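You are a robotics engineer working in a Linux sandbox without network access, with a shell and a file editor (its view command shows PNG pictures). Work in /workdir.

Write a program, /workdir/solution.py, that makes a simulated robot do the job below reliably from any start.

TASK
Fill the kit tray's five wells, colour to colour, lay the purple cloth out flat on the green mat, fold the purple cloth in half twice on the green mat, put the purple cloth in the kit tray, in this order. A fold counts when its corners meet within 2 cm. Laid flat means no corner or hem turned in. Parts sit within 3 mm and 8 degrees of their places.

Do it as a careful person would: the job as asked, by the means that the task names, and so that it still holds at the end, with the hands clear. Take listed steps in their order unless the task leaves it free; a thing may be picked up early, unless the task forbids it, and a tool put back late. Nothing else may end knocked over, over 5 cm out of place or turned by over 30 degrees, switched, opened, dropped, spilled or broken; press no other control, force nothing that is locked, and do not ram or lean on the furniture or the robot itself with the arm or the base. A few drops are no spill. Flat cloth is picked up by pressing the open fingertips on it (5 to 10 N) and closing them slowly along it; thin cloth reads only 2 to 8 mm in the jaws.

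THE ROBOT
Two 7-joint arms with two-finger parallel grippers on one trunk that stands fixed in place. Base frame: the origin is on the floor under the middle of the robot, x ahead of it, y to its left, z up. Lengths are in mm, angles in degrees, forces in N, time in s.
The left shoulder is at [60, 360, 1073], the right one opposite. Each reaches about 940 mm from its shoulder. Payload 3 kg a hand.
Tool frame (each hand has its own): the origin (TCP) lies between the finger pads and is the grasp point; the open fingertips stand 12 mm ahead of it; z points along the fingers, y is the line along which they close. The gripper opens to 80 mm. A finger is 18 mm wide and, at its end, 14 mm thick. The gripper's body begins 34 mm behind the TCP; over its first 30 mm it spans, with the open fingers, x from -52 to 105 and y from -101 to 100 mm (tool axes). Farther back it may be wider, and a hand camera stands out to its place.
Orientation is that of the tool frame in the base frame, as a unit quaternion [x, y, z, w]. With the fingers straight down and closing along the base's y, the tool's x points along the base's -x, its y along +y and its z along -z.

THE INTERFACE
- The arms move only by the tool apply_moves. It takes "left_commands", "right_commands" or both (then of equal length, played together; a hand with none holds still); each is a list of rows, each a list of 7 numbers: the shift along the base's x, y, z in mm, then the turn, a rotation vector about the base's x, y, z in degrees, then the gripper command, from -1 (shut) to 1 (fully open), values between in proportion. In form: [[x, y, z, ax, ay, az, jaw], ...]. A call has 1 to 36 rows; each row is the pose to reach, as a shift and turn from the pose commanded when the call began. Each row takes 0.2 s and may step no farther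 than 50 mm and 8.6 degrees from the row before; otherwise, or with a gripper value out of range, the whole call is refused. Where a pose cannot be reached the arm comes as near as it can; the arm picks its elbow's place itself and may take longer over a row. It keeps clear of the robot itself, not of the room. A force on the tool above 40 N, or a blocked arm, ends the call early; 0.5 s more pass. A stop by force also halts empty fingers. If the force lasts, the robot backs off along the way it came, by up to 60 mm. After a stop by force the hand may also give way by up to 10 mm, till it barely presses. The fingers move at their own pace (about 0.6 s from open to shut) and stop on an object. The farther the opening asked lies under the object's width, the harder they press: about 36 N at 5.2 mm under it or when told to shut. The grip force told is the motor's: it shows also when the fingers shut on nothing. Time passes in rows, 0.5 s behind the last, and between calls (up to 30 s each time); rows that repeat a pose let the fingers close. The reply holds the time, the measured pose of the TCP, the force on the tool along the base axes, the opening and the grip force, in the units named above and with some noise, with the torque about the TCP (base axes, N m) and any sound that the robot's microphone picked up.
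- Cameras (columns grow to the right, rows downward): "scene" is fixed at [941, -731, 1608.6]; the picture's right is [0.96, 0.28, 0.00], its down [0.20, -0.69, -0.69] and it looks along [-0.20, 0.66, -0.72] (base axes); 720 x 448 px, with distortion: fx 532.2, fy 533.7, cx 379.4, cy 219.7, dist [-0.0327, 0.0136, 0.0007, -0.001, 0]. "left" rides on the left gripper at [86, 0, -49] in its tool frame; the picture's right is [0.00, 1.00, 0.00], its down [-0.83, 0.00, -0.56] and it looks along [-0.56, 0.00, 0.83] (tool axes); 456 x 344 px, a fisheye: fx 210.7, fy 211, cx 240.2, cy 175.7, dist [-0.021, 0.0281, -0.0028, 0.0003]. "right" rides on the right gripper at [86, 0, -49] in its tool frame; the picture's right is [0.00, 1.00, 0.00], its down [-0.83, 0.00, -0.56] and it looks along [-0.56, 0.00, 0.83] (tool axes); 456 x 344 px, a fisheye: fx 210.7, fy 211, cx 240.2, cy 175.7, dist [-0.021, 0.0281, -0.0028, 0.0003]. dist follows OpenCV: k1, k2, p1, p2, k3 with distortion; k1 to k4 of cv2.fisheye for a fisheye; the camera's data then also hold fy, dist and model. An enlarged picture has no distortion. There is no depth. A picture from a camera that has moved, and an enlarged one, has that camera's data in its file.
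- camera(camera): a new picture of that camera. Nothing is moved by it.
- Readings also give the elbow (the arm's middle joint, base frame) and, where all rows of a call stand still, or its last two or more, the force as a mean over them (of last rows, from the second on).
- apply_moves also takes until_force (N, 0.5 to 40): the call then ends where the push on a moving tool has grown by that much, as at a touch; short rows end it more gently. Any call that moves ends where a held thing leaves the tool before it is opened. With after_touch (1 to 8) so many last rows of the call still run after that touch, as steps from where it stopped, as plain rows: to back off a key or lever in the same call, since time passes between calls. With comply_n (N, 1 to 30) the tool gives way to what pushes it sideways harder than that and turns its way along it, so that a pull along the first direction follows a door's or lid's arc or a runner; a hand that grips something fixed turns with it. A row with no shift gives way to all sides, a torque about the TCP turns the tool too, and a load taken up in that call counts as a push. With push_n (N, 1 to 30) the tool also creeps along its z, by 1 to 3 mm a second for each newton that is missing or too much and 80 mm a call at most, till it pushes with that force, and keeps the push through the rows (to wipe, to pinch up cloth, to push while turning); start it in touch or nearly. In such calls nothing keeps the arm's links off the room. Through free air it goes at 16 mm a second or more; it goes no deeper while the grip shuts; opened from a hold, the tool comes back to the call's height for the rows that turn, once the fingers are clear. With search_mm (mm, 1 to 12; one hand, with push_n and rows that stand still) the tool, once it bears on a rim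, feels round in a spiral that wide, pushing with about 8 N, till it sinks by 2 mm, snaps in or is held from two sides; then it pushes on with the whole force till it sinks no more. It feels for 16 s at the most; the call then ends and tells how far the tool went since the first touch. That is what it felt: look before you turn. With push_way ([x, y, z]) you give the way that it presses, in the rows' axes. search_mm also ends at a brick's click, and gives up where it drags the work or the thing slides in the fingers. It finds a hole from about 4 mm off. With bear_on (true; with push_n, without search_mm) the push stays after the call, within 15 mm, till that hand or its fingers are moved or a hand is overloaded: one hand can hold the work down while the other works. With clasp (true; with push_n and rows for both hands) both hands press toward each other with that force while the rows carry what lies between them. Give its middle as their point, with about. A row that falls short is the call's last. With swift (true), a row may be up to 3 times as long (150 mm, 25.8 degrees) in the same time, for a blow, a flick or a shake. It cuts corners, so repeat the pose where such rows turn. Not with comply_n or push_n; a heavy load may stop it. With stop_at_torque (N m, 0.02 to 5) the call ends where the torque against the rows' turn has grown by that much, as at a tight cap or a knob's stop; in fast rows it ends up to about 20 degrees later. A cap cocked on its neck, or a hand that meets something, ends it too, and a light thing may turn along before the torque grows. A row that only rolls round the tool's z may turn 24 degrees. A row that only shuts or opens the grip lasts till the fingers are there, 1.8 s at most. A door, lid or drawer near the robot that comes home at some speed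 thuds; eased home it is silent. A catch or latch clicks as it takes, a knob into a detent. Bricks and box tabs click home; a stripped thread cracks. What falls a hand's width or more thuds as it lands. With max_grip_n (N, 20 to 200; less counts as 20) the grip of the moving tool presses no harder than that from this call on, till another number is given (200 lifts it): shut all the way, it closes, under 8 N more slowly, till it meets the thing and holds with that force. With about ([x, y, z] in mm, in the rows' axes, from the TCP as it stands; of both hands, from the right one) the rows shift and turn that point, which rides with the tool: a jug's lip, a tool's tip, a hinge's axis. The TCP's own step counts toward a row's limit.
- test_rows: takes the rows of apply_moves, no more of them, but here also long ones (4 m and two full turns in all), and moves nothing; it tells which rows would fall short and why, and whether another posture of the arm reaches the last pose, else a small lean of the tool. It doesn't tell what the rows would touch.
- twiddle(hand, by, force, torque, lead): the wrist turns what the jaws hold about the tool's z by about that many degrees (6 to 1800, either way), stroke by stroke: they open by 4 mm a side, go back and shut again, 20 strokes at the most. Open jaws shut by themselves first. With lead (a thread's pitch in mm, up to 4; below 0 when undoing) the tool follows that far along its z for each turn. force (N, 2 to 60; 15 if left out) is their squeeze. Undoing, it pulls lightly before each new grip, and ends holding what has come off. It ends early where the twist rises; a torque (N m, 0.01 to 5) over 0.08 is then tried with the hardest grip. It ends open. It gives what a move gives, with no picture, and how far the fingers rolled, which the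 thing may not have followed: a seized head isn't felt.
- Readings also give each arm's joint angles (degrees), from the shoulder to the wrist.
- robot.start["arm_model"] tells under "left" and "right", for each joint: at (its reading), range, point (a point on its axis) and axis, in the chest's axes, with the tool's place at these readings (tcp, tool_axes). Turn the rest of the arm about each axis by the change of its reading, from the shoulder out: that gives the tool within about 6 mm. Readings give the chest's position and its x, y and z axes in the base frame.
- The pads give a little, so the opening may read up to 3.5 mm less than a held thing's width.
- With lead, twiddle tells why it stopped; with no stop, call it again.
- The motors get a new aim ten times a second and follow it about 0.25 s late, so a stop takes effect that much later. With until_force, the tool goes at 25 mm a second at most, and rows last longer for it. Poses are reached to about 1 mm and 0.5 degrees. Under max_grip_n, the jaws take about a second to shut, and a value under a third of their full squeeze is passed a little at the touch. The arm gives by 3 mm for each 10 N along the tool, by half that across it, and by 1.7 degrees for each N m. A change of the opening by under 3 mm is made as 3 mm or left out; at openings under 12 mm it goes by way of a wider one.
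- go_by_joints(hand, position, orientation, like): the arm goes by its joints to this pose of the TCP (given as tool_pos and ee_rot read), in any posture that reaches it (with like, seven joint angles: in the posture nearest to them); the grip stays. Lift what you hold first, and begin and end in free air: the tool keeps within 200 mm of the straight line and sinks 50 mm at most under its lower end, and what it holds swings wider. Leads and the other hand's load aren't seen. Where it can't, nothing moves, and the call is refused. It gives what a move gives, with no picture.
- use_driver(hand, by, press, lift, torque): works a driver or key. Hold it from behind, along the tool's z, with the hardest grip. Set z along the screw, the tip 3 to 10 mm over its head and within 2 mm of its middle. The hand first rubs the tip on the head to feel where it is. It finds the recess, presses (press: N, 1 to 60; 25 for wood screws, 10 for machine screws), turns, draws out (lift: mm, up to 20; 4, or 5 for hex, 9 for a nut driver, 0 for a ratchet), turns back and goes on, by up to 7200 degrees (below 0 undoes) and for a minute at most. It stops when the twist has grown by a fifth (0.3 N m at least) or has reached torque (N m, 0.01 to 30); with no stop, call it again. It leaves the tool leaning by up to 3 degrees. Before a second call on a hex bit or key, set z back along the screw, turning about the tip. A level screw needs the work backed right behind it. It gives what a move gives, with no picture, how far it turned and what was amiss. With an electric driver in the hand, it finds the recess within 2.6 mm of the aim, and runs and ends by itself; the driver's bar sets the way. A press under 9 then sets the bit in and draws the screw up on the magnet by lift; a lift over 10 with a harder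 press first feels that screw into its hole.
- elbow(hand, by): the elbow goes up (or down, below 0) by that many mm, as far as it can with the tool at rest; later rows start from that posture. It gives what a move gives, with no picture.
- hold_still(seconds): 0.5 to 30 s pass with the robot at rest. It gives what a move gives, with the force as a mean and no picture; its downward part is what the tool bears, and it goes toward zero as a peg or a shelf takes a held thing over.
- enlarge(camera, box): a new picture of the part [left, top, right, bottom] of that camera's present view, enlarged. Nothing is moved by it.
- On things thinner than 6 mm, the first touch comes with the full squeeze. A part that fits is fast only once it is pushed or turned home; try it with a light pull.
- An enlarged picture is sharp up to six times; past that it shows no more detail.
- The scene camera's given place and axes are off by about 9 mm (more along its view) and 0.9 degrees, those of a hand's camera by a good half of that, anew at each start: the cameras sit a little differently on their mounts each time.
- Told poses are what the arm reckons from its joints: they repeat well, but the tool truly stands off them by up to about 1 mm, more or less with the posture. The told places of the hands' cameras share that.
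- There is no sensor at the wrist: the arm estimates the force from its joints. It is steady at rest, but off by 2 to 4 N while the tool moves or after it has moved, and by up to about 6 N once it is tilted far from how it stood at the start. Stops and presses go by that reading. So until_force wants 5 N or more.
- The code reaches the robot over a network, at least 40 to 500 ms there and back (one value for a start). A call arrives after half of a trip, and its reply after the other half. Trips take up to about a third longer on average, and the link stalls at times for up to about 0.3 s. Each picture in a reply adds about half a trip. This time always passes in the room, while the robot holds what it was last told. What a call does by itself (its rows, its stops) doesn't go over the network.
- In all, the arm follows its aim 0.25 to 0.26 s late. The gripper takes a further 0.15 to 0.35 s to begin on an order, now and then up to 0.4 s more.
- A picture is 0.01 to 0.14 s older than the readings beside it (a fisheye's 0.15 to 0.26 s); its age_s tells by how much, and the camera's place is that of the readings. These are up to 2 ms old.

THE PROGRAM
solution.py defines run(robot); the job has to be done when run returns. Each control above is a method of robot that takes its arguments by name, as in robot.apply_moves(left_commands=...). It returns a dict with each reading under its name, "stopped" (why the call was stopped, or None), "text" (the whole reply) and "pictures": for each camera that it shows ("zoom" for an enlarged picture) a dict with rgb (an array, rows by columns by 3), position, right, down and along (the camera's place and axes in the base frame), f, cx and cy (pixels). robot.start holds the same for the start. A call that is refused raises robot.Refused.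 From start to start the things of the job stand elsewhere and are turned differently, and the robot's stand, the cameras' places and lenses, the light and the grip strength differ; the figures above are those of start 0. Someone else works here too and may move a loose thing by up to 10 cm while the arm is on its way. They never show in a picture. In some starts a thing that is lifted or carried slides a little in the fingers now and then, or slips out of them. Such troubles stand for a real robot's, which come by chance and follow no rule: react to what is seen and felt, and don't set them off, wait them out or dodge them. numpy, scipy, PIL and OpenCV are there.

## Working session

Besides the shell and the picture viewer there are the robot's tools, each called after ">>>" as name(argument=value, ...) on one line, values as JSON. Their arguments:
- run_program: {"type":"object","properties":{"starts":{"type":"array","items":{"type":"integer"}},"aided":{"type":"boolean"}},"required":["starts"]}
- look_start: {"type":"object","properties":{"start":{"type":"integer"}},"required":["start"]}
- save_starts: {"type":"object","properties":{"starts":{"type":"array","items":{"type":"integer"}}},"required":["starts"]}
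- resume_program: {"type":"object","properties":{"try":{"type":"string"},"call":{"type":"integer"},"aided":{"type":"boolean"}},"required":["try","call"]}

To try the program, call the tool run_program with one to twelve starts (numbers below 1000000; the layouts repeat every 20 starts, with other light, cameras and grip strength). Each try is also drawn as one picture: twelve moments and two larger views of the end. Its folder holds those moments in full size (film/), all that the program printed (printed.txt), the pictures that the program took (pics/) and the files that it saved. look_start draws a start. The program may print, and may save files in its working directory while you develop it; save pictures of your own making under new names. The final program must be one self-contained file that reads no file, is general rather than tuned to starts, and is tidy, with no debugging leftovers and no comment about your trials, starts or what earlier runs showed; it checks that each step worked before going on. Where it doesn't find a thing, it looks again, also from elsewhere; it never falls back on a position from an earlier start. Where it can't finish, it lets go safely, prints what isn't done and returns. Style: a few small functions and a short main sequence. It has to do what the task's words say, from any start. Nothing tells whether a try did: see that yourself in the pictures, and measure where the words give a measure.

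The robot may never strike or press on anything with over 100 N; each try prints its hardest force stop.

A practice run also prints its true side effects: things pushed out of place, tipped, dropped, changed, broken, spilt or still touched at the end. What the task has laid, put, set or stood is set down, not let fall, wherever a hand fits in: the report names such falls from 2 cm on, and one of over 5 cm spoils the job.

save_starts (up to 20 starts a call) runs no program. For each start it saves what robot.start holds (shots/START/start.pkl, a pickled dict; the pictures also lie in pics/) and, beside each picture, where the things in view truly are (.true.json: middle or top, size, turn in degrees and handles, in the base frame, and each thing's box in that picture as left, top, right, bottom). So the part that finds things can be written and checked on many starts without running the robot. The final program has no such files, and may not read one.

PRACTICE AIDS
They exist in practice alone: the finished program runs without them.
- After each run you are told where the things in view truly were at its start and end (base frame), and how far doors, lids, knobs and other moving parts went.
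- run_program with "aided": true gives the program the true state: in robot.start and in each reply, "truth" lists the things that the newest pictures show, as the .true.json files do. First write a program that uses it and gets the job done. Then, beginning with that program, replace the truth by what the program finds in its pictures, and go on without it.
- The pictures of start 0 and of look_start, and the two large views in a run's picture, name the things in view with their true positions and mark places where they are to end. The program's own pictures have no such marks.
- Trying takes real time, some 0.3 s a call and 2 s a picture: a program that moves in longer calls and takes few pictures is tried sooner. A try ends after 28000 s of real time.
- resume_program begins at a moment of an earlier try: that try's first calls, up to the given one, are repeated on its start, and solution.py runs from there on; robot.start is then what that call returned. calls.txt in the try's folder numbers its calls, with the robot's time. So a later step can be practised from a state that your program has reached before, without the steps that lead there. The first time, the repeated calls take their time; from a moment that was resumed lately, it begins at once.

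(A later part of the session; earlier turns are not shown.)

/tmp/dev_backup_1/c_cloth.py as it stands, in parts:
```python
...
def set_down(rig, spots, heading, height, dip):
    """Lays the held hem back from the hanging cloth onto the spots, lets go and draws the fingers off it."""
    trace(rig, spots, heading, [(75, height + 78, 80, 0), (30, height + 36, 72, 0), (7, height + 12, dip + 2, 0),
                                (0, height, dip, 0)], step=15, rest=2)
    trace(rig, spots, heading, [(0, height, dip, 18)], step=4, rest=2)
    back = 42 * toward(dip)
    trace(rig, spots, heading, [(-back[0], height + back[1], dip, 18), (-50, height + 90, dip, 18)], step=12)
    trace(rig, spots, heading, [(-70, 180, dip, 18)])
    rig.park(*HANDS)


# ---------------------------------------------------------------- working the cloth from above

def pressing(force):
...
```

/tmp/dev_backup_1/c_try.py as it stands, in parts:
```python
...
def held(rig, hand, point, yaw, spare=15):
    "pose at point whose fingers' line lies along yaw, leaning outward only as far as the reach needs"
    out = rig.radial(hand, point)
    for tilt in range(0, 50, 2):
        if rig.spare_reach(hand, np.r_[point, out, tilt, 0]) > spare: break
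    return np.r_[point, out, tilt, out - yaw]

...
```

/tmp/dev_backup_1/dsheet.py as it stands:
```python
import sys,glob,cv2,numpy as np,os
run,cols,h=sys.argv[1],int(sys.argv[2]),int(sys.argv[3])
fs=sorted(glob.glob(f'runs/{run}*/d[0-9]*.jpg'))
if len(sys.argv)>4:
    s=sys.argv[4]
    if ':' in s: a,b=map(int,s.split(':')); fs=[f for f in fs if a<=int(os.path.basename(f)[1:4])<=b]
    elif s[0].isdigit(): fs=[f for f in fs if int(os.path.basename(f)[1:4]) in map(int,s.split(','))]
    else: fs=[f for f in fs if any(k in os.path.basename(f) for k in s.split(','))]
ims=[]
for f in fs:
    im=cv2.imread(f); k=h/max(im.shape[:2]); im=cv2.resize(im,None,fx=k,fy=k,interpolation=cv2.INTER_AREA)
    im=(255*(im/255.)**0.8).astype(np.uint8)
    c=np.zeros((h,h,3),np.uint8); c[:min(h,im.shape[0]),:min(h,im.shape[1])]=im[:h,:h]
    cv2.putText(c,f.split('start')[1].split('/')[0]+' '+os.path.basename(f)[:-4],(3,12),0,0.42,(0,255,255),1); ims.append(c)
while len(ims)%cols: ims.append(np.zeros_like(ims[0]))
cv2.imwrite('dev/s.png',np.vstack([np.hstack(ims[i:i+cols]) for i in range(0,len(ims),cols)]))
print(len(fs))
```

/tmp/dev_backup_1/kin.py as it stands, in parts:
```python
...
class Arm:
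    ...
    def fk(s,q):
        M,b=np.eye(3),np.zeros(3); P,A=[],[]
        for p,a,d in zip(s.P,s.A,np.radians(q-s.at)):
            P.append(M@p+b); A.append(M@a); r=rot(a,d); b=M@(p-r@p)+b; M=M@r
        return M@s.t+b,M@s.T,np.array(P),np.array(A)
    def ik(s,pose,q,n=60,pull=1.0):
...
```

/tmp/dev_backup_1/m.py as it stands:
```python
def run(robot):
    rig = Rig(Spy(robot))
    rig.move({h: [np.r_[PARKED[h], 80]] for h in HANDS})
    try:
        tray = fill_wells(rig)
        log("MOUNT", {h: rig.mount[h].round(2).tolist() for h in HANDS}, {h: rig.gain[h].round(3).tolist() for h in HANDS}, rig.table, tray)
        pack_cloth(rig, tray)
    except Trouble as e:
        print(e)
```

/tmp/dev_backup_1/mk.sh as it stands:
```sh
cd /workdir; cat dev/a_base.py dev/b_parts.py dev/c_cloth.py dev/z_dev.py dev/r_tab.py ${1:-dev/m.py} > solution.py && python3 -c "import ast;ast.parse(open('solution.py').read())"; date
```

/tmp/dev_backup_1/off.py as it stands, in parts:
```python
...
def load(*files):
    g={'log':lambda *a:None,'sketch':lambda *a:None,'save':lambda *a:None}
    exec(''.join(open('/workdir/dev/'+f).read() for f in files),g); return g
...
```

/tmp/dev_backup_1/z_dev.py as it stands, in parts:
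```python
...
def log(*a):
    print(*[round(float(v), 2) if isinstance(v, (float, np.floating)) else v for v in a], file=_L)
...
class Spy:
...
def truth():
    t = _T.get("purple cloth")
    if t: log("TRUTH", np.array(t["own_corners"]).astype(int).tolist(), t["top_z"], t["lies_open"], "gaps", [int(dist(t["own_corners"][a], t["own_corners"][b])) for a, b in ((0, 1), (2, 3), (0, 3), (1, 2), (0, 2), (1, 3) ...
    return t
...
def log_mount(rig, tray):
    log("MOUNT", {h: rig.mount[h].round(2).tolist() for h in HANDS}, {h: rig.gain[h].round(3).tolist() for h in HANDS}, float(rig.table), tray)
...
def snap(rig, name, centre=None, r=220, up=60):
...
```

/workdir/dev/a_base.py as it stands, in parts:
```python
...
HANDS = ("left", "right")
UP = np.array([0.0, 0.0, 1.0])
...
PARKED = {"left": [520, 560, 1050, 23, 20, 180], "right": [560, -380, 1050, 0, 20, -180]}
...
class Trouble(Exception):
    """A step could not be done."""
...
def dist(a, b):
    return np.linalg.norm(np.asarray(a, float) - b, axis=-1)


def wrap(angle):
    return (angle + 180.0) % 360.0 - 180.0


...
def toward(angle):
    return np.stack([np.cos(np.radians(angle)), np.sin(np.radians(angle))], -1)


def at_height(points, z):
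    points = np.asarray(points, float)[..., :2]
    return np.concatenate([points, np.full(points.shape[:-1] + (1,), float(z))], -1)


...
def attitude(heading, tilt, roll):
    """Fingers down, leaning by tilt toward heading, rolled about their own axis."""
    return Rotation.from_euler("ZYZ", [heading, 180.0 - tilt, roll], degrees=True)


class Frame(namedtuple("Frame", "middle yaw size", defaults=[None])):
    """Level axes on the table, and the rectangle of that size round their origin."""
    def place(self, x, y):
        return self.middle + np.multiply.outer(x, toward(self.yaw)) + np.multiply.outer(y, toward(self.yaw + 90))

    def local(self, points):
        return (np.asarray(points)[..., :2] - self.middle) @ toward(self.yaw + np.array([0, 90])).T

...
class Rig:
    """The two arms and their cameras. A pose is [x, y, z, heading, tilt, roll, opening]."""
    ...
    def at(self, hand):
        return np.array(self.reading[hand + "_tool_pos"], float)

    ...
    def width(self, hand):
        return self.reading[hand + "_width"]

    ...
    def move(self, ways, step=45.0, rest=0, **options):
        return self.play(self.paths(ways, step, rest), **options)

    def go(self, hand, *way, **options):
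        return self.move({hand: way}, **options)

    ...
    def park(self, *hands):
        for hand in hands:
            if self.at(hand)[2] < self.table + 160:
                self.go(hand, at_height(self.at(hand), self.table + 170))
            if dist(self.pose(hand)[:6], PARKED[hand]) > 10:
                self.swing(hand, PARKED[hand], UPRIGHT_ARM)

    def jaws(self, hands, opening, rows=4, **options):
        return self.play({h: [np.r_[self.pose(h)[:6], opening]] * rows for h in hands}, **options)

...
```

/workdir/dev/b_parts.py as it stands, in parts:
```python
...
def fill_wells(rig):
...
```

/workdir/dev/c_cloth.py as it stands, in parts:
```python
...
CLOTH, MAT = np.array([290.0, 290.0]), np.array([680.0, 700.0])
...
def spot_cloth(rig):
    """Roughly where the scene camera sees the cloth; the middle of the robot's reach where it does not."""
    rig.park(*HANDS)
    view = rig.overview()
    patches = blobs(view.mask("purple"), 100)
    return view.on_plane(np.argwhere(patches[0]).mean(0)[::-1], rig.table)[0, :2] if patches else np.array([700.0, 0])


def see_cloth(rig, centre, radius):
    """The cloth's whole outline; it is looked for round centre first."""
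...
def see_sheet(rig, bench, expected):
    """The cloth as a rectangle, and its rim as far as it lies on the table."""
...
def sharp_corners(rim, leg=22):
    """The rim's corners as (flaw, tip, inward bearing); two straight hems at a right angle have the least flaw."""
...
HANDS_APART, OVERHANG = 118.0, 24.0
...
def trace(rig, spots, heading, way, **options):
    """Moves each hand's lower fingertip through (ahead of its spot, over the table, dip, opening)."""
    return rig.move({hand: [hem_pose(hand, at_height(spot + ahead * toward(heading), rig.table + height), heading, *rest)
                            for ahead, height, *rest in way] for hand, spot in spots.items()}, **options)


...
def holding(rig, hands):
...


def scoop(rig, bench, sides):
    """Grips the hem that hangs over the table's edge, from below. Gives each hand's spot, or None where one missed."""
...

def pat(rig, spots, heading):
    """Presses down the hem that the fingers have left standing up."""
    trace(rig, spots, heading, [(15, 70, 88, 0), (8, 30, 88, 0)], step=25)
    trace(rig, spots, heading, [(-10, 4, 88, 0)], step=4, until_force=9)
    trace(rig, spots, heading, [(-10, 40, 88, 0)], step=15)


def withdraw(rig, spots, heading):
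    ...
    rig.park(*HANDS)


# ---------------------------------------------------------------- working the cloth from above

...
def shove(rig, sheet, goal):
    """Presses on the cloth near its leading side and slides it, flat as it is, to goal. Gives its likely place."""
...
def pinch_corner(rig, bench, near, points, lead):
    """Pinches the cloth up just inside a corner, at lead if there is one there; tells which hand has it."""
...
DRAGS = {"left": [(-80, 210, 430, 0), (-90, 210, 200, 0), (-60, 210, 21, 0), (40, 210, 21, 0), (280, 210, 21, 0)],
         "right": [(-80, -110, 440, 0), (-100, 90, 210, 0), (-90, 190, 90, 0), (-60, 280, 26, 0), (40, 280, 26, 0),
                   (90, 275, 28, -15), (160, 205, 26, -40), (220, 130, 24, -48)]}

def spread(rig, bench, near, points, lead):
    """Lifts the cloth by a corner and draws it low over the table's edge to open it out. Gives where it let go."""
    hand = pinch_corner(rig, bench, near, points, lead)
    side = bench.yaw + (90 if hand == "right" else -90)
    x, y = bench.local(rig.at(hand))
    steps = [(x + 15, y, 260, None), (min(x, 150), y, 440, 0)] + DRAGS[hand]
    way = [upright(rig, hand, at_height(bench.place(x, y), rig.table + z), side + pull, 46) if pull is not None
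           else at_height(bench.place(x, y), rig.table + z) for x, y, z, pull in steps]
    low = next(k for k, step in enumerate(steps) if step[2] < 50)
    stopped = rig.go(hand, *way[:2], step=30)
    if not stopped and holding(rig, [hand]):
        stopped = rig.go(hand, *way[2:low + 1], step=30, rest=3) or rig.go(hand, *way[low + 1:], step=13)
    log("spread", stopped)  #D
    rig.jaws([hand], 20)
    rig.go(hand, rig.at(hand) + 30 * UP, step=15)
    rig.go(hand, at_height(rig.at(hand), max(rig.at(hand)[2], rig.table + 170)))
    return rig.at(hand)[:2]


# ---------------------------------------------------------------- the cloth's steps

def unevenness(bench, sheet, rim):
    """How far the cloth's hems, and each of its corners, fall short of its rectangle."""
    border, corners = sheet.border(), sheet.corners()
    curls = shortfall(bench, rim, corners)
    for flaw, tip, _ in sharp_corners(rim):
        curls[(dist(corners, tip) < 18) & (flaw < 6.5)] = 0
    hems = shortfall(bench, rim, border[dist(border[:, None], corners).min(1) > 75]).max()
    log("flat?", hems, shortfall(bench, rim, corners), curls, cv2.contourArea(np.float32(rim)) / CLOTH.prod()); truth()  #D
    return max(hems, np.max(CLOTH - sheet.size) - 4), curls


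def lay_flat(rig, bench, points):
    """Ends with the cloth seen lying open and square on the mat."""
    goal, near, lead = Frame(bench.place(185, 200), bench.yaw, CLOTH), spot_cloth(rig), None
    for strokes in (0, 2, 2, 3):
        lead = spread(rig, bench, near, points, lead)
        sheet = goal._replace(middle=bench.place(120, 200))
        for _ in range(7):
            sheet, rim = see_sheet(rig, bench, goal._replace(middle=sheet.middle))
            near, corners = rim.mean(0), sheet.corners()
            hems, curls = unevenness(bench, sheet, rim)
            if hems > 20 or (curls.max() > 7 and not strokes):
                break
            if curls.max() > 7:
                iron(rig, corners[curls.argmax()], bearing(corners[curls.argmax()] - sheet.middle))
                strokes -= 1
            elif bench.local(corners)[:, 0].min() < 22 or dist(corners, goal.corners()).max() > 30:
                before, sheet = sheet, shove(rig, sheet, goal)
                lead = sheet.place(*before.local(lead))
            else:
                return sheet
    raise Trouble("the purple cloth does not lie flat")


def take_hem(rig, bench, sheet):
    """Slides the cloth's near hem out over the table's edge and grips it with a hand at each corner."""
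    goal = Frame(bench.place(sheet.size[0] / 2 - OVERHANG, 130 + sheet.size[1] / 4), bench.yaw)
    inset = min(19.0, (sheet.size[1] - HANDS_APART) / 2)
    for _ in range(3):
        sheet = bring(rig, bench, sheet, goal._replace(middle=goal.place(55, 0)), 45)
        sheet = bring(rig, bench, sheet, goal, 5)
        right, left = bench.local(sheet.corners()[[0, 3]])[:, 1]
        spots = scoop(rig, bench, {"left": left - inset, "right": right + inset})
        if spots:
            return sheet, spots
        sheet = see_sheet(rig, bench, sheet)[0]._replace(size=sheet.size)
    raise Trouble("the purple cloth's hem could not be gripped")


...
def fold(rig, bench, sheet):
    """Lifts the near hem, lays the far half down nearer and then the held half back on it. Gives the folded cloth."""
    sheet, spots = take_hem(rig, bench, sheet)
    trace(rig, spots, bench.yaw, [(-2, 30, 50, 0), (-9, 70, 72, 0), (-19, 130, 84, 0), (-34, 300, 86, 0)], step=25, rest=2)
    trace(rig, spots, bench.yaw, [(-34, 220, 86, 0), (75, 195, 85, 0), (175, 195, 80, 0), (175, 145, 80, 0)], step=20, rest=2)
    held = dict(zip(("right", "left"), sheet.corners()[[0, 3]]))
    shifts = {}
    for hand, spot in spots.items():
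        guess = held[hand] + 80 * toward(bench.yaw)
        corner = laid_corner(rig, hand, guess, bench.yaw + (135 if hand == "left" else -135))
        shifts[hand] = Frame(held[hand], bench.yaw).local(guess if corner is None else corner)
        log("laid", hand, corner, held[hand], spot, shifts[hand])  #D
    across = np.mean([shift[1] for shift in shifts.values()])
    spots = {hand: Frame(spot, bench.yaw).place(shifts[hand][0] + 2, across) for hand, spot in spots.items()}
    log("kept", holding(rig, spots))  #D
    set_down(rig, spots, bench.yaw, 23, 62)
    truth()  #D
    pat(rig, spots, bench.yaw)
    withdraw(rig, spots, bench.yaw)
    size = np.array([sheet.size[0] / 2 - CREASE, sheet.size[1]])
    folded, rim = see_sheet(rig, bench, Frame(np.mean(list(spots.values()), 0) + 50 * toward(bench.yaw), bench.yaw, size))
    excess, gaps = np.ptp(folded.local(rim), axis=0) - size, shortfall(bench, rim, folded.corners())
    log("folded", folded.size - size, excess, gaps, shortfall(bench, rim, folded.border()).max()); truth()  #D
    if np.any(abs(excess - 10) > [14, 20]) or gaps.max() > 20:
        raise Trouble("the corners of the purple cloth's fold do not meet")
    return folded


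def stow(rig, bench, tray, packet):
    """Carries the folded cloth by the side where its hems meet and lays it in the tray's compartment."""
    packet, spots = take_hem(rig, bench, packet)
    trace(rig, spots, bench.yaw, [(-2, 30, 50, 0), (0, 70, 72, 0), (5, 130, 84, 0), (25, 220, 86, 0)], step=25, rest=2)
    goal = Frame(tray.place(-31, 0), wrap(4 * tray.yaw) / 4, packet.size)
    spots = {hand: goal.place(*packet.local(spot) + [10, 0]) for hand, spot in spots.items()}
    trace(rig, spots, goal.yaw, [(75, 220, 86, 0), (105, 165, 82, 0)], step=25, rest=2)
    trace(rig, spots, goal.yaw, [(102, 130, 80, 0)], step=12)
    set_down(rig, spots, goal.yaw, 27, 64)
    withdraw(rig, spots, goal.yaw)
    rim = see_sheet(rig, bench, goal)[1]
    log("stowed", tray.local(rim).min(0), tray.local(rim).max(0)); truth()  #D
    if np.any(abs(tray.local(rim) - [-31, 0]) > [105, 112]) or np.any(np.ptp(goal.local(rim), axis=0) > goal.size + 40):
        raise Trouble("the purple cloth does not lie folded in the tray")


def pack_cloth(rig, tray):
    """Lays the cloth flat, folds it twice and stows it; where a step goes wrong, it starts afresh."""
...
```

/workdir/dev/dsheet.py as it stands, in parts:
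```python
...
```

View /workdir/dev/s.png

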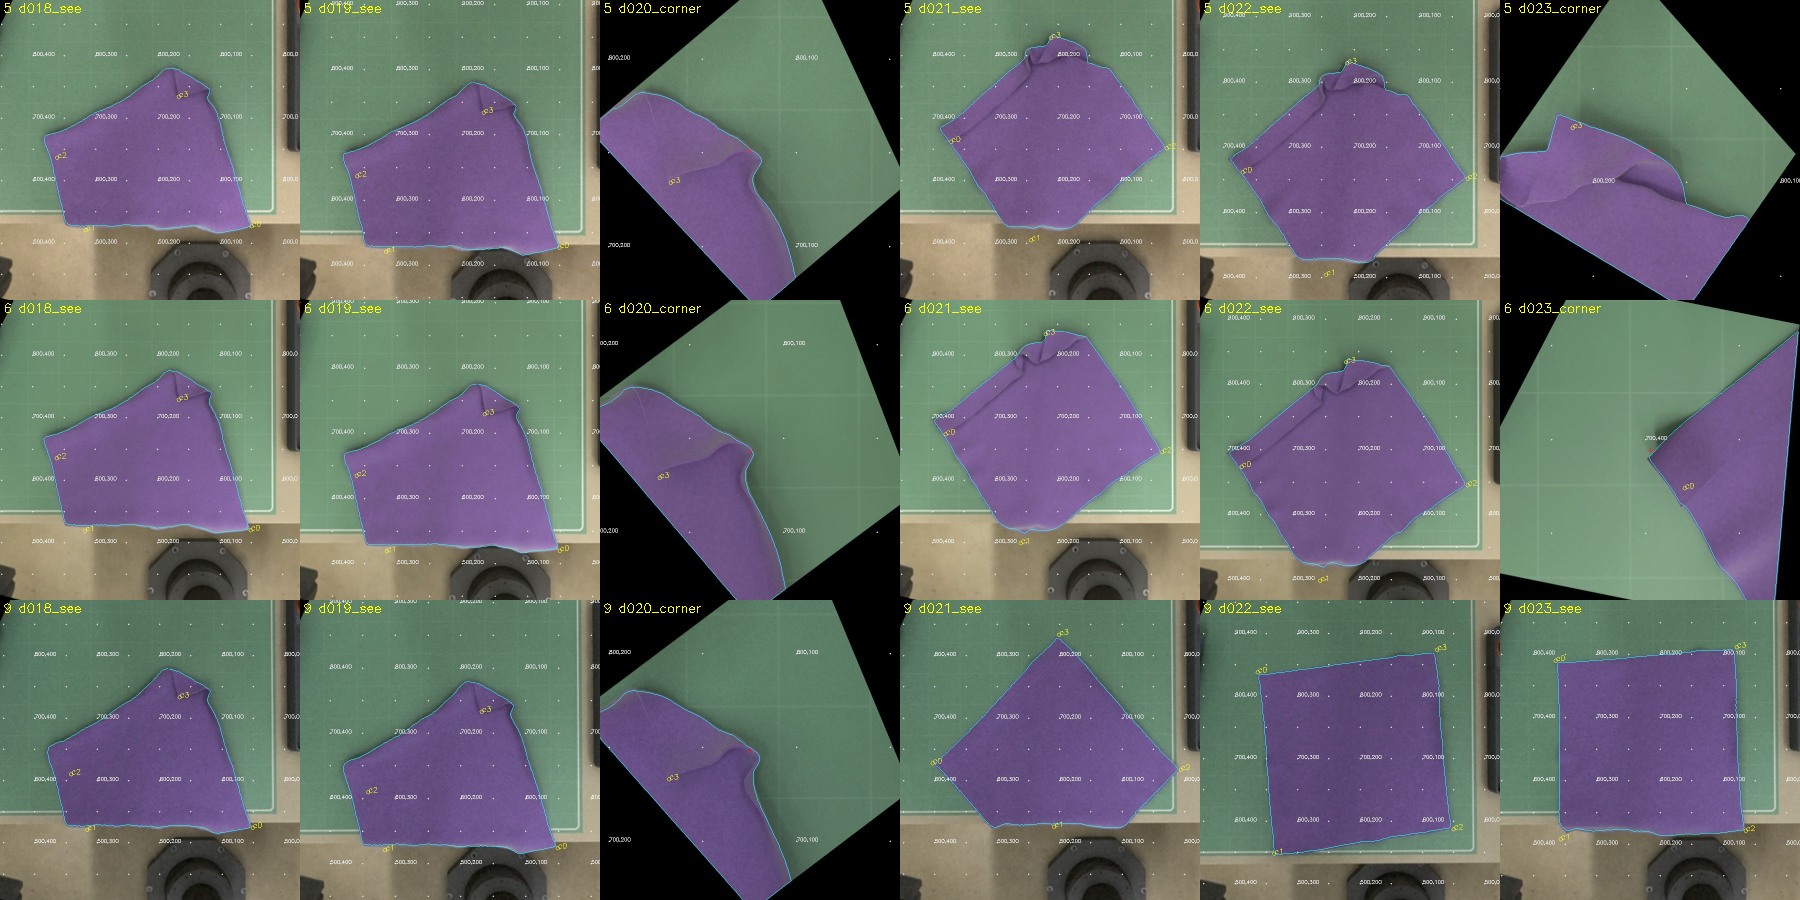

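```bash
cd /workdir && cat dev/kin.py dev/k2.py; python3 - <<'EOF'
import pickle
st = pickle.load(open('/workdir/shots/0/start.pkl','rb'))
print({h: st['arm_model'][h]['range'] for h in ('left','right')})
EOF
python3 dev/dsheet.py '054_start[5]' 2 700 16:17
```

```text
import pickle, numpy as np
from scipy.spatial.transform import Rotation as R
from scipy.optimize import least_squares
np.set_printoptions(precision=0, suppress=True, linewidth=200)
S=pickle.load(open('/workdir/shots/0/start.pkl','rb'))
def att(h,t,r): return R.from_euler("ZYZ",[h,180-t,r],degrees=True).as_matrix()
def rot(a,t):
    K=np.array([[0,-a[2],a[1]],[a[2],0,-a[0]],[-a[1],a[0],0]]); return np.eye(3)+np.sin(t)*K+(1-np.cos(t))*K@K
class Arm:
    def __init__(s,h):
        m=S['arm_model'][h]; s.at=np.array(m['at']); s.rg=np.array(m['range']); s.P=np.array(m['point'])+[0,0,1073]; s.A=np.array(m['axis']); s.A/=np.linalg.norm(s.A,axis=1,keepdims=True)
        s.t=np.array(m['tcp'])+[0,0,1073]; s.T=np.array(m['tool_axes']).T
    def fk(s,q):
        M,b=np.eye(3),np.zeros(3); P,A=[],[]
        for p,a,d in zip(s.P,s.A,np.radians(q-s.at)):
            P.append(M@p+b); A.append(M@a); r=rot(a,d); b=M@(p-r@p)+b; M=M@r
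        return M@s.t+b,M@s.T,np.array(P),np.array(A)
    def ik(s,pose,q,n=60,pull=1.0):
        q=np.array(q,float); T=att(*pose[3:6])
        for i in range(n):
            t,M,P,A=s.fk(q); J=np.radians(np.vstack([np.cross(A,t-P).T,200*A.T]))
            e=np.r_[pose[:3]-t,200*R.from_matrix(T@M.T).as_rotvec()]
            Ji=J.T@np.linalg.inv(J@J.T+.05*np.eye(6)); g=np.exp(-(q-s.rg[:,0])/15)-np.exp(-(s.rg[:,1]-q)/15)
            N=np.linalg.svd(J)[2][-1]; dq=Ji@e+pull*N*np.clip(20*(N@g),-4,4)*(i<n-6)
            q=np.clip(q+dq*min(1,15/np.abs(dq).max()),s.rg[:,0],s.rg[:,1])
        return q,np.linalg.norm(e),s.margin(q)
    def margin(s,q): return min((q-s.rg[:,0]).min(),(s.rg[:,1]-q).min())
if __name__=="__main__":
    a=Arm("right")
    for y in (60,170,-170,-300):
      for h in (-25,0,25):
        for t in (45,60):
          for r in (-90,90):
            out=[]
            for seed in ([-30,50,70,120,-100,30,r/2],[80,50,-60,120,100,30,r/2]):
                q,e,m=a.ik(np.array([530,y,742,h,t,r]),seed)
                out.append(f"{q} e{a.fk(q)[2][3]} m={m:.0f}" if e<1 else "-")
            print(y,h,t,r,*out,sep="  ")
from kin import *
a=Arm("right")
for y in (40,160,-160,-290):
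  for h in (0,20):
    for t in (30,40,50):
        out=[]
        for r in (-90,90):
            q,e,m=a.ik(np.array([530,y,742,h,t,r]),[np.degrees(np.arctan2(y+360,470)),40,0,110,0,0,r],pull=0.3)
            out.append(f"{q} e{a.fk(q)[2][3]} m={m:.0f}" if e<1 else "-")
        print(y,h,t,*out,sep="  ")
{'left': [[-164.0, 164.0], [-99.0, 99.0], [-164.0, 164.0], [6.0, 174.0], [-164.0, 164.0], [-33.0, 179.0], [-209.0, 119.0]], 'right': [[-164.0, 164.0], [-99.0, 99.0], [-164.0, 164.0], [6.0, 174.0], [-164.0, 164.0], [-33.0, 179.0], [-209.0, 119.0]]}
2
```

View /workdir/dev/s.png

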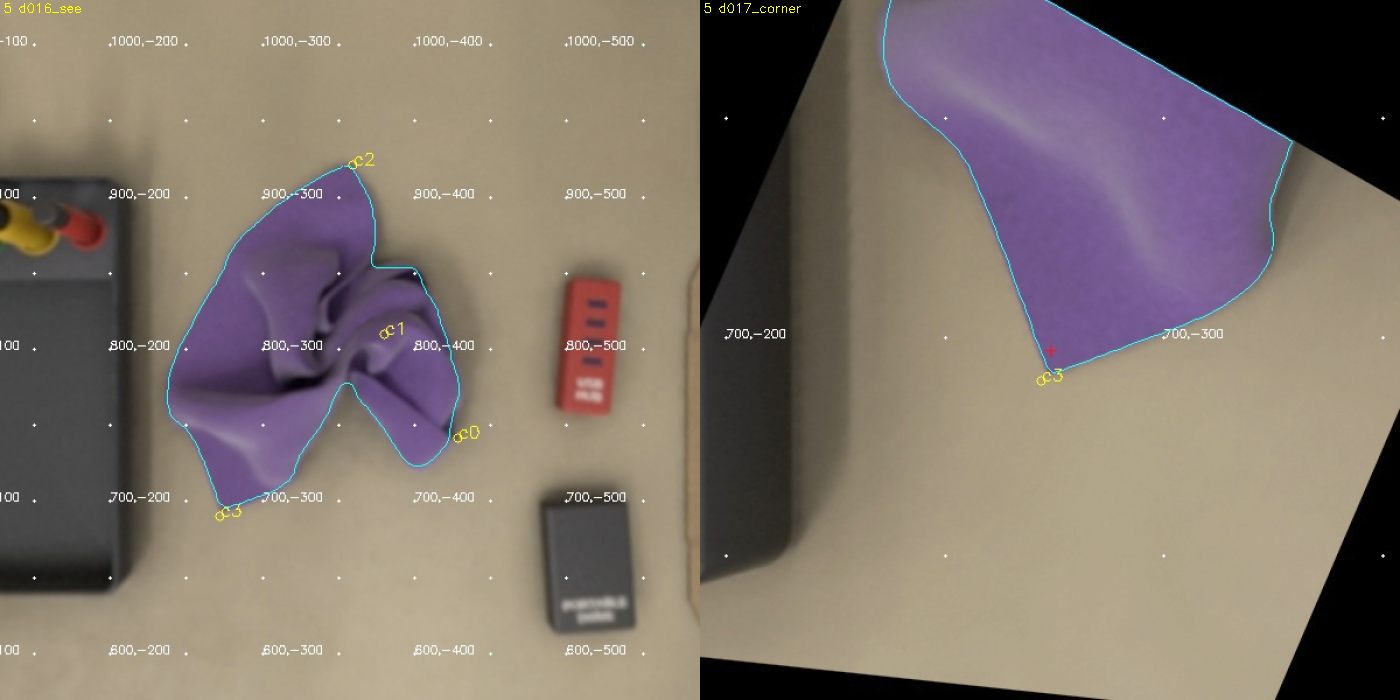

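```bash
cd /workdir/dev && cat > k3.py <<'EOF'
from kin import *
exec(open('a_base.py').read()); 
def hem_pose(skew, tip, heading, dip, opening):
    turn = attitude(heading, 90 - dip, -90) * Rotation.from_euler("y", -skew, degrees=True)
    heading, upright, roll = turn.as_euler("ZYZ", degrees=True)
    return np.r_[tip - turn.apply([0, opening / 2, 12]), heading, 180 - upright, roll, opening]
a = Arm("left")
def follow(keys, q0):
    q = np.array(q0, float); keys = np.array(keys, float)
    for k0, k1 in zip(np.vstack([keys[:1], keys[:-1]]), keys):
        worst = 99
        for k in np.linspace(k0, k1, 6):
            q, e, m = a.ik(hem_pose(k[5], k[:3], k[3], k[4], 0), q, n=30, pull=.4); worst = min(worst, m)
        print(k1, q, f"e={e:.1f} m={worst:.0f}", a.fk(q)[2][3])
for y, sk, hd in ((-273, -35, 0), (-273, 0, -25), (210, 0, 0), (210, -35, 0), (210, 0, -25)):
    print("---", y, sk, hd)
    follow([(466, y+80, 930, hd, 45, sk), (470, y, 712, hd, 30, sk), (526, y, 740, hd, 30, sk), (520, y, 810, hd, 72, sk), (510, y, 870, hd, 88, sk/2), (500, y+60, 1170, 0, 89, 0),
            (450, 210, 1170, 0, 89, 0), (440, 210, 940, 0, 89, 0), (470, 210, 750, 0, 89, 0), (810, 210, 750, 0, 89, 0)], [50, 45, -45, 140, 130, 50, -50])
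EOF
python3 k3.py
```

```text
--- -273 -35 0
[ 466. -193.  930.    0.   45.  -35.] [118.  54. -64. 111. 137.  17.  32.] e=0.0 m=11 [  -7.   81. 1229.]
[ 470. -273.  712.    0.   30.  -35.] [115.  99. -72.  75. 164.   5.  42.] e=112.3 m=0 [  2.  47. 998.]
[ 526. -273.  740.    0.   30.  -35.] [106.  99. -72.  69. 164.   7.  36.] e=73.5 m=0 [ 52.  42. 998.]
[ 520. -273.  810.    0.   72.  -35.] [ 78.  56. -27.  85.  91.  19.  72.] e=0.0 m=0 [ 157.   70. 1187.]
[ 510. -273.  870.    0.   88.  -18.] [ 90.  62. -55.  79.  70.  57. 110.] e=0.0 m=9 [ 126.   58. 1177.]
[ 500. -213. 1170.    0.   89.    0.] [ 82.  65. -98.  44.  77. 112. 119.] e=14.8 m=0 [ 179.   93. 1219.]
[ 450.  210. 1170.    0.   89.    0.] [ 119.   61. -127.  125.   45.   98.   70.] e=0.0 m=0 [  -4.  107. 1270.]
[440. 210. 940.   0.  89.   0.] [ 124.   58. -103.  148.   63.   69.   67.] e=0.0 m=26 [ -18.  101. 1256.]
[470. 210. 750.   0.  89.   0.] [ 92.  50. -59. 140.  81.  41.  57.] e=0.0 m=26 [ 122.   88. 1243.]
[810. 210. 750.   0.  89.   0.] [ 36.  73. -43.  62.  48.  60.  83.] e=0.0 m=26 [ 351.  216. 1105.]
--- -273 0 -25
[ 466. -193.  930.  -25.   45.    0.] [ 81.  40. -17.  90. 131. -26.  -4.] e=0.0 m=7 [ 127.  102. 1262.]
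[ 470. -273.  712.  -25.   30.    0.] [ 90.  90. -31.  57. 110. -27.  44.] e=0.0 m=6 [ 103.   44. 1004.]
[ 526. -273.  740.  -25.   30.    0.] [ 79.  88. -23.  47. 109. -28.  31.] e=0.0 m=5 [ 152.   54. 1007.]
[ 520. -273.  810.  -25.   72.    0.] [ 45.  88.  69.  25.  99. -33. -44.] e=132.6 m=0 [ 230.   82. 1055.]
[ 510. -273.  870.  -25.   88.    0.] [ 40.  83.  82.  31.  98. -33. -44.] e=218.7 m=0 [ 249.   95. 1099.]
[ 500. -213. 1170.    0.   89.    0.] [ 36.  61. 101.  27.  99. -33. -24.] e=350.0 m=0 [ 231.  138. 1242.]
[ 450.  210. 1170.    0.   89.    0.] [-63.  13.  99.  84. 164. -33. -57.] e=335.5 m=0 [ 159.  376. 1384.]
[440. 210. 940.   0.  89.   0.] [-25.  20.  56. 120. 157. -33. -46.] e=90.4 m=0 [ 228.  363. 1353.]
[470. 210. 750.   0.  89.   0.] [ -0.  42.  29. 115. 141. -32. -33.] e=0.0 m=0 [ 325.  322. 1260.]
[810. 210. 750.   0.  89.   0.] [ -8.  90.  72.  42.  91. -33. -48.] e=171.7 m=0 [ 384.  325. 1045.]
--- 210 0 0
[466. 290. 930.   0.  45.   0.] [-51. -42.  84. 159. 136.  17.   1.] e=0.0 m=0 [  -4.  149. 1314.]
[470. 210. 712.   0.  30.   0.] [-40. -99. 137. 138. 164.  20.  53.] e=74.2 m=0 [-136.  123.  964.]
[526. 210. 740.   0.  30.   0.] [-55. -99. 127. 135. 164.  25.  38.] e=44.6 m=0 [-62.  74. 974.]
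[520. 210. 810.   0.  72.   0.] [-84. -46. 116. 141.  91.  27.  49.] e=0.0 m=0 [ 107.  100. 1266.]
[510. 210. 870.   0.  88.   0.] [-78. -44.  99. 139.  62.  50.  67.] e=0.0 m=33 [  90.  117. 1289.]
[ 500.  270. 1170.    0.   89.    0.] [-63. -45.  54. 122.  35.  87.  71.] e=0.0 m=35 [  33.  162. 1331.]
[ 450.  210. 1170.    0.   89.    0.] [-53. -53.  51. 126.  39.  92.  76.] e=0.0 m=43 [ -20.  143. 1304.]
[440. 210. 940.   0.  89.   0.] [-53. -50.  76. 149.  57.  62.  71.] e=0.0 m=25 [ -12.  129. 1292.]
[470. 210. 750.   0.  89.   0.] [-87. -52. 120. 140.  82.  43.  57.] e=0.0 m=25 [ 117.   83. 1236.]
[810. 210. 750.   0.  89.   0.] [-139.  -80.  124.   61.   63.   66.   80.] e=0.0 m=19 [ 344.  200. 1084.]
--- 210 -35 0
[466. 290. 930.   0.  45. -35.] [ 64. -28. -62. 160. 113.  15. -38.] e=0.0 m=14 [  76.  495. 1370.]
[470. 210. 712.   0.  30. -35.] [ 23.  38. -11. 151. 154.  76. -69.] e=0.0 m=10 [ 304.  273. 1271.]
[526. 210. 740.   0.  30. -35.] [-18.  37.  22. 143. 145.  56. -82.] e=0.0 m=13 [ 308.  410. 1279.]
[520. 210. 810.   0.  72. -35.] [-29.  24.  44. 140.  92.  16.   5.] e=0.0 m=19 [ 246.  398. 1339.]
[510. 210. 870.   0.  88. -18.] [ -6.   6.  23. 145.  33.  26.  76.] e=0.0 m=28 [ 174.  340. 1379.]
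[ 500.  270. 1170.    0.   89.    0.] [-27. -25.  32. 124.  13.  77.  90.] e=0.0 m=28 [  16.  289. 1389.]
[ 450.  210. 1170.    0.   89.    0.] [-44. -45.  48. 127.  32.  87.  82.] e=0.0 m=31 [ -30.  186. 1334.]
[440. 210. 940.   0.  89.   0.] [-52. -47.  75. 149.  55.  60.  72.] e=0.0 m=25 [ -10.  138. 1302.]
[470. 210. 750.   0.  89.   0.] [-87. -51. 120. 140.  82.  42.  57.] e=0.0 m=25 [ 118.   84. 1238.]
[810. 210. 750.   0.  89.   0.] [-139.  -80.  124.   61.   63.   66.   80.] e=0.0 m=19 [ 344.  200. 1084.]
--- 210 0 -25
[466. 290. 930. -25.  45.   0.] [ 21. -13.  -8. 157. 139.  11. -59.] e=0.0 m=15 [  71.  367. 1399.]
[470. 210. 712. -25.  30.   0.] [ -20.   40.   26.  150.  164.   62. -111.] e=14.0 m=0 [ 317.  413. 1268.]
[526. 210. 740. -25.  30.   0.] [ -45.   49.   45.  143.  164.   47. -128.] e=11.7 m=0 [ 298.  514. 1236.]
[520. 210. 810. -25.  72.   0.] [ 30.  19.  -2. 144.  66.  -0.  27.] e=0.0 m=0 [ 216.  273. 1346.]
[510. 210. 870. -25.  88.   0.] [ 75.  11. -54. 143.  19.  29.  70.] e=0.0 m=28 [ 153.  272. 1374.]
[ 500.  270. 1170.    0.   89.    0.] [ 21. -21.  -8. 124.  -3.  76. 104.] e=0.0 m=15 [  29.  385. 1397.]
[ 450.  210. 1170.    0.   89.    0.] [-28. -35.  38. 128.  21.  81.  92.] e=0.0 m=17 [ -32.  254. 1368.]
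[440. 210. 940.   0.  89.   0.] [-50. -42.  74. 150.  50.  56.  75.] e=0.0 m=24 [  -4.  161. 1324.]
[470. 210. 750.   0.  89.   0.] [-88. -50. 121. 140.  81.  41.  57.] e=0.0 m=25 [ 122.   88. 1243.]
[810. 210. 750.   0.  89.   0.] [-139.  -80.  124.   61.   63.   66.   80.] e=0.0 m=19 [ 344.  200. 1084.]
```

```bash
cd /workdir && python3 - <<'EOF'
def sub(path, old, new):
    s = open(path).read()
    assert s.count(old) == 1, (path, old, s.count(old))
    open(path, 'w').write(s.replace(old, new))
C = 'dev/c_cloth.py'
s = open(C).read()
i, j = s.index('def pat('), s.index('# ---------------------------------------------------------------- working the cloth from above')
s = s[:i].rstrip('\n') + '''
    trace(rig, spots, heading, [(-70, 180, dip, 18)])
    rig.park(*HANDS)


''' + s[j:]
s = s.replace('''    truth()  #D
    pat(rig, spots, bench.yaw)
    withdraw(rig, spots, bench.yaw)
''', '').replace('''    withdraw(rig, spots, goal.yaw)
''', '')
s = s.replace("(75, 195, 85, 0), (175, 195, 80, 0), (175, 145, 80, 0)", "(75, 195, 85, 0), (200, 195, 80, 0), (200, 145, 80, 0)").replace("guess = held[hand] + 80 * toward", "guess = held[hand] + 90 * toward")
i, j = s.index('def spread('), s.index("# ---------------------------------------------------------------- the cloth's steps")
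s = s[:i] + '''def take_corner(rig, bench, near):
    """Slides a flat corner of the cloth out over the table's edge; tells whether the left hand got hold of it."""
    goal = Frame(bench.place(70 - OVERHANG, 210), bench.yaw, np.array([140.0, 140.0]))
    for _ in range(5):
        rim = see_cloth(rig, near, 230)
        corners = [c for c in sharp_corners(rim) if c[0] < 6.5 and bench.local(c[1])[0] > -20]
        log("corners", [(round(c[0], 1), c[1].astype(int).tolist(), int(c[2])) for c in corners])  #D
        if not corners:
            break
        _, tip, inward = min(corners, key=lambda c: c[0] + abs(wrap(c[2] + 45 - goal.yaw)) / 20)
        patch = Frame(tip + 99 * toward(inward), goal.yaw + wrap(inward + 45 - goal.yaw), goal.size)
        near = goal.place(100, -60)
        if dist(patch.corners(), goal.corners()).max() > 120:
            shove(rig, patch, goal._replace(middle=goal.place(65, 0)))
            continue
        shove(rig, patch, goal)
        snap(rig, "edge", [560, 260], 80, 20)  #D
        spots = scoop(rig, bench, {"left": bench.local(goal.corners()[3])[1] - 19})
        if spots:
            trace(rig, spots, bench.yaw, [(-2, 30, 50, 0), (-9, 70, 72, 0), (-19, 130, 84, 0)], step=25)
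            return True
    return False


def spread(rig, bench, hand, side):
    """Lifts the cloth by the held corner and draws it low over the table's edge, which opens it out."""
    x, y = bench.local(rig.at(hand))
    steps = [(x + 15, y, 260, None), (min(x, 150), y, 440, 0)] + DRAGS[hand]
    way = [upright(rig, hand, at_height(bench.place(x, y), rig.table + z), bench.yaw + side + pull, 46) if pull is not None
           else at_height(bench.place(x, y), rig.table + z) for x, y, z, pull in steps]
    low = next(k for k, step in enumerate(steps) if step[2] < 50)
    stopped = rig.go(hand, *way[:2], step=30)
    if not stopped and holding(rig, [hand]):
        if hand == "left": snap(rig, "hang", [500, 230], 120, 440)  #D
        stopped = rig.go(hand, *way[2:low + 1], step=30, rest=3) or rig.go(hand, *way[low + 1:], step=13)
    log("spread", stopped, rig.width(hand))  #D
    rig.jaws([hand], 20)
    rig.go(hand, rig.at(hand) + 30 * UP, step=15)
    rig.park(hand)


def spread_by_hem(rig, bench, sheet):
    sheet, spots = take_hem(rig, bench, sheet)
    trace(rig, spots, bench.yaw, [(-2, 30, 50, 0), (-9, 70, 72, 0), (-19, 130, 84, 0), (-34, 300, 86, 0)], step=25, rest=2)
    snap(rig, "hang", [500, 230], 150, 300)  #D
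    trace(rig, spots, bench.yaw, [(-55, 200, 86, 0), (-55, 14, 86, 0)], step=25, rest=2)
    log("drag", trace(rig, spots, bench.yaw, [(185, 14, 86, 0)], step=13))
    trace(rig, spots, bench.yaw, [(185, 14, 86, 24)], step=4, rest=2)
    trace(rig, spots, bench.yaw, [(185, 50, 86, 24), (150, 180, 80, 24)], step=15)
    rig.park(*HANDS)


''' + s[j:]
i, j = s.index('def lay_flat'), s.index('def take_hem')
s = s[:i] + '''def lay_flat(rig, bench, points):
    """Ends with the cloth seen lying open and square on the mat."""
    goal = Frame(bench.place(185, 200), bench.yaw, CLOTH)
    hand = pinch_corner(rig, bench, spot_cloth(rig), points, None)
    spread(rig, bench, hand, 90 if hand == "right" else -90)
    near, n = bench.place(120, 200), 0
    for _ in range(12):
        sheet, rim = see_sheet(rig, bench, goal._replace(middle=near))
        hems, curls = unevenness(bench, sheet, rim)
        if bench.local(sheet.corners())[:, 0].min() < 15:
            near = shove(rig, sheet, goal).middle
        elif hems > 20 or curls.max() > 7:
            n += 1
            if n > 2: break
            if VARIANT == 1:
                spread_by_hem(rig, bench, sheet)
            elif take_corner(rig, bench, sheet.middle):
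                spread(rig, bench, "left", 90)
            near = bench.place(120, 200)
        elif bench.local(sheet.corners())[:, 0].min() < 22 or dist(sheet.corners(), goal.corners()).max() > 30:
            near = shove(rig, sheet, goal).middle
        else:
            return sheet
    raise Trouble("the purple cloth does not lie flat")


''' + s[j:]
open(C, 'w').write(s)
z = open('dev/z_dev.py').read()
if 'START =' not in z:
    open('dev/z_dev.py', 'a').write('''import os, re
_m = re.search(r"start(\\d+)", os.getcwd()); START = int(_m[1]) if _m else -1
log("CWD", os.getcwd())
''')
open('dev/m.py', 'w').write('''def run(robot):
    global VARIANT
    VARIANT = int(robot.start["right_tool_pos"][0] * 10) % 3 == 0
    log("VARIANT", VARIANT)
    rig = Rig(Spy(robot))
    rig.move({h: [np.r_[PARKED[h], 80]] for h in HANDS})
    try:
        tray = fill_wells(rig)
        log_mount(rig, tray)
        pack_cloth(rig, tray)
    except Trouble as e:
        print(e)
''')
EOF
sh dev/mk.sh; python3 - <<'EOF'
import pickle
print({s: int(pickle.load(open(f'/workdir/shots/{s}/start.pkl','rb'))['right_tool_pos'][0]*10)%3==0 for s in range(20)})
EOF
grep -h -e found -e depth -e '^plan' runs/054*/log.txt | grep -e found | awk '{print $2, $(NF-1), $NF}' | sort | tr '\n' ' '; grep -h depth runs/054*/log.txt | awk '{printf "%s ", $2}'; grep -c '^plan' runs/054*/log.txt
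```

```text
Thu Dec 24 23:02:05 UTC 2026
{0: False, 1: True, 2: True, 3: False, 4: True, 5: False, 6: False, 7: False, 8: True, 9: False, 10: False, 11: False, 12: False, 13: False, 14: False, 15: False, 16: False, 17: False, 18: False, 19: False}
blue 0.8 ] blue 0.8 ] blue 0.9 ] blue 0.9 ] blue 0.9 ] blue [0.44 0.89] blue [0.45 0.88] blue [0.46 0.89] blue [0.56 0.86] blue [0.57 0.87] blue [0.57 0.87] blue [0.58 0.86] blue [0.58 0.86] blue [0.6 0.84] blue [0.62 0.88] blue [0.62 0.89] blue [0.76 0.89] blue [0.79 0.89] blue [0.81 0.84] blue [0.84 0.87] blue [0.84 0.88] blue [0.85 0.86] blue [0.86 0.86] blue [0.87 0.89] green 0.9 ] green [0.47 0.53] green [0.48 0.92] green [0.48 0.93] green [0.52 0.93] green [0.52 0.94] green [0.53 0.91] green [0.6 0.95] orange 0.9 ] orange [0.42 0.93] orange [0.48 0.88] orange [0.71 0.88] orange [0.73 0.92] orange [0.77 0.92] orange [0.81 0.95] orange [0.83 0.92] orange [0.88 0.92] orange [0.89 0.89] orange [0.89 0.93] orange [0.9 0.91] orange [0.9 0.92] orange [0.9 0.94] orange [0.91 0.93] orange [0.93 0.94] red 0.6 ] red 0.6 ] red [0.42 0.57] red [0.43 0.54] red [0.43 0.58] red [0.43 0.58] red [0.45 0.63] red [0.45 0.63] red [0.46 0.58] red [0.46 0.58] red [0.46 0.61] red [0.47 0.65] red [0.48 0.65] red [0.52 0.62] red [0.52 0.64] red [0.53 0.62] red [0.53 0.62] red [0.53 0.63] red [0.53 0.64] red [0.53 0.69] red [0.54 0.64] red [0.55 0.62] red [0.55 0.66] red [0.56 0.66] red [0.57 0.61] red [0.57 0.64] red [0.58 0.59] red [0.59 0.63] red [0.61 0.64] red [0.61 0.66] red [0.61 0.67] red [0.63 0.65] the not found yellow 0.8 ] yellow 0.8 ] yellow 0.8 ] yellow 0.8 ] yellow [0.44 0.79] yellow [0.5 0.83] yellow [0.6 0.85] yellow [0.62 0.87] yellow [0.66 0.81] yellow [0.67 0.68] yellow [0.67 0.84] yellow [0.68 0.84] yellow [0.7 0.75] yellow [0.7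 0.81] yellow [0.7 0.84] yellow [0.7 0.85] yellow [0.7 0.86] yellow [0.71 0.83] yellow [0.72 0.84] yellow [0.73 0.81] yellow [0.73 0.81] yellow [0.73 0.82] yellow [0.73 0.82] yellow [0.74 0.81] yellow [0.74 0.81] yellow [0.74 0.83] yellow [0.74 0.85] yellow [0.78 0.82] yellow [0.78 0.82] yellow [0.79 0.82] yellow [0.79 0.83] yellow [0.8 0.81] yellow [0.8 0.82] yellow [0.8 0.82] yellow [0.8 0.82] yellow [0.81 0.85] yellow [0.82 0.87] yellow [0.83 0.86] yellow [0.83 0.87] yellow [0.84 0.86] 16.78 17.2 17.27 16.66 15.75 16.26 16.23 17.3 17.35 17.45 15.98 16.26 16.55 16.68 16.62 16.7 16.74 16.88 17.16 16.97 17.35 17.99 17.75 17.0 17.44 16.65 17.17 17.27 17.36 16.99 16.57 15.65 17.21 16.99 17.28 17.29 16.83 17.57 16.11 17.32 runs/054_start10/log.txt:5
runs/054_start11/log.txt:5
runs/054_start12/log.txt:5
runs/054_start14/log.txt:5
runs/054_start5/log.txt:5
runs/054_start6/log.txt:5
runs/054_start7/log.txt:5
runs/054_start9/log.txt:5
```

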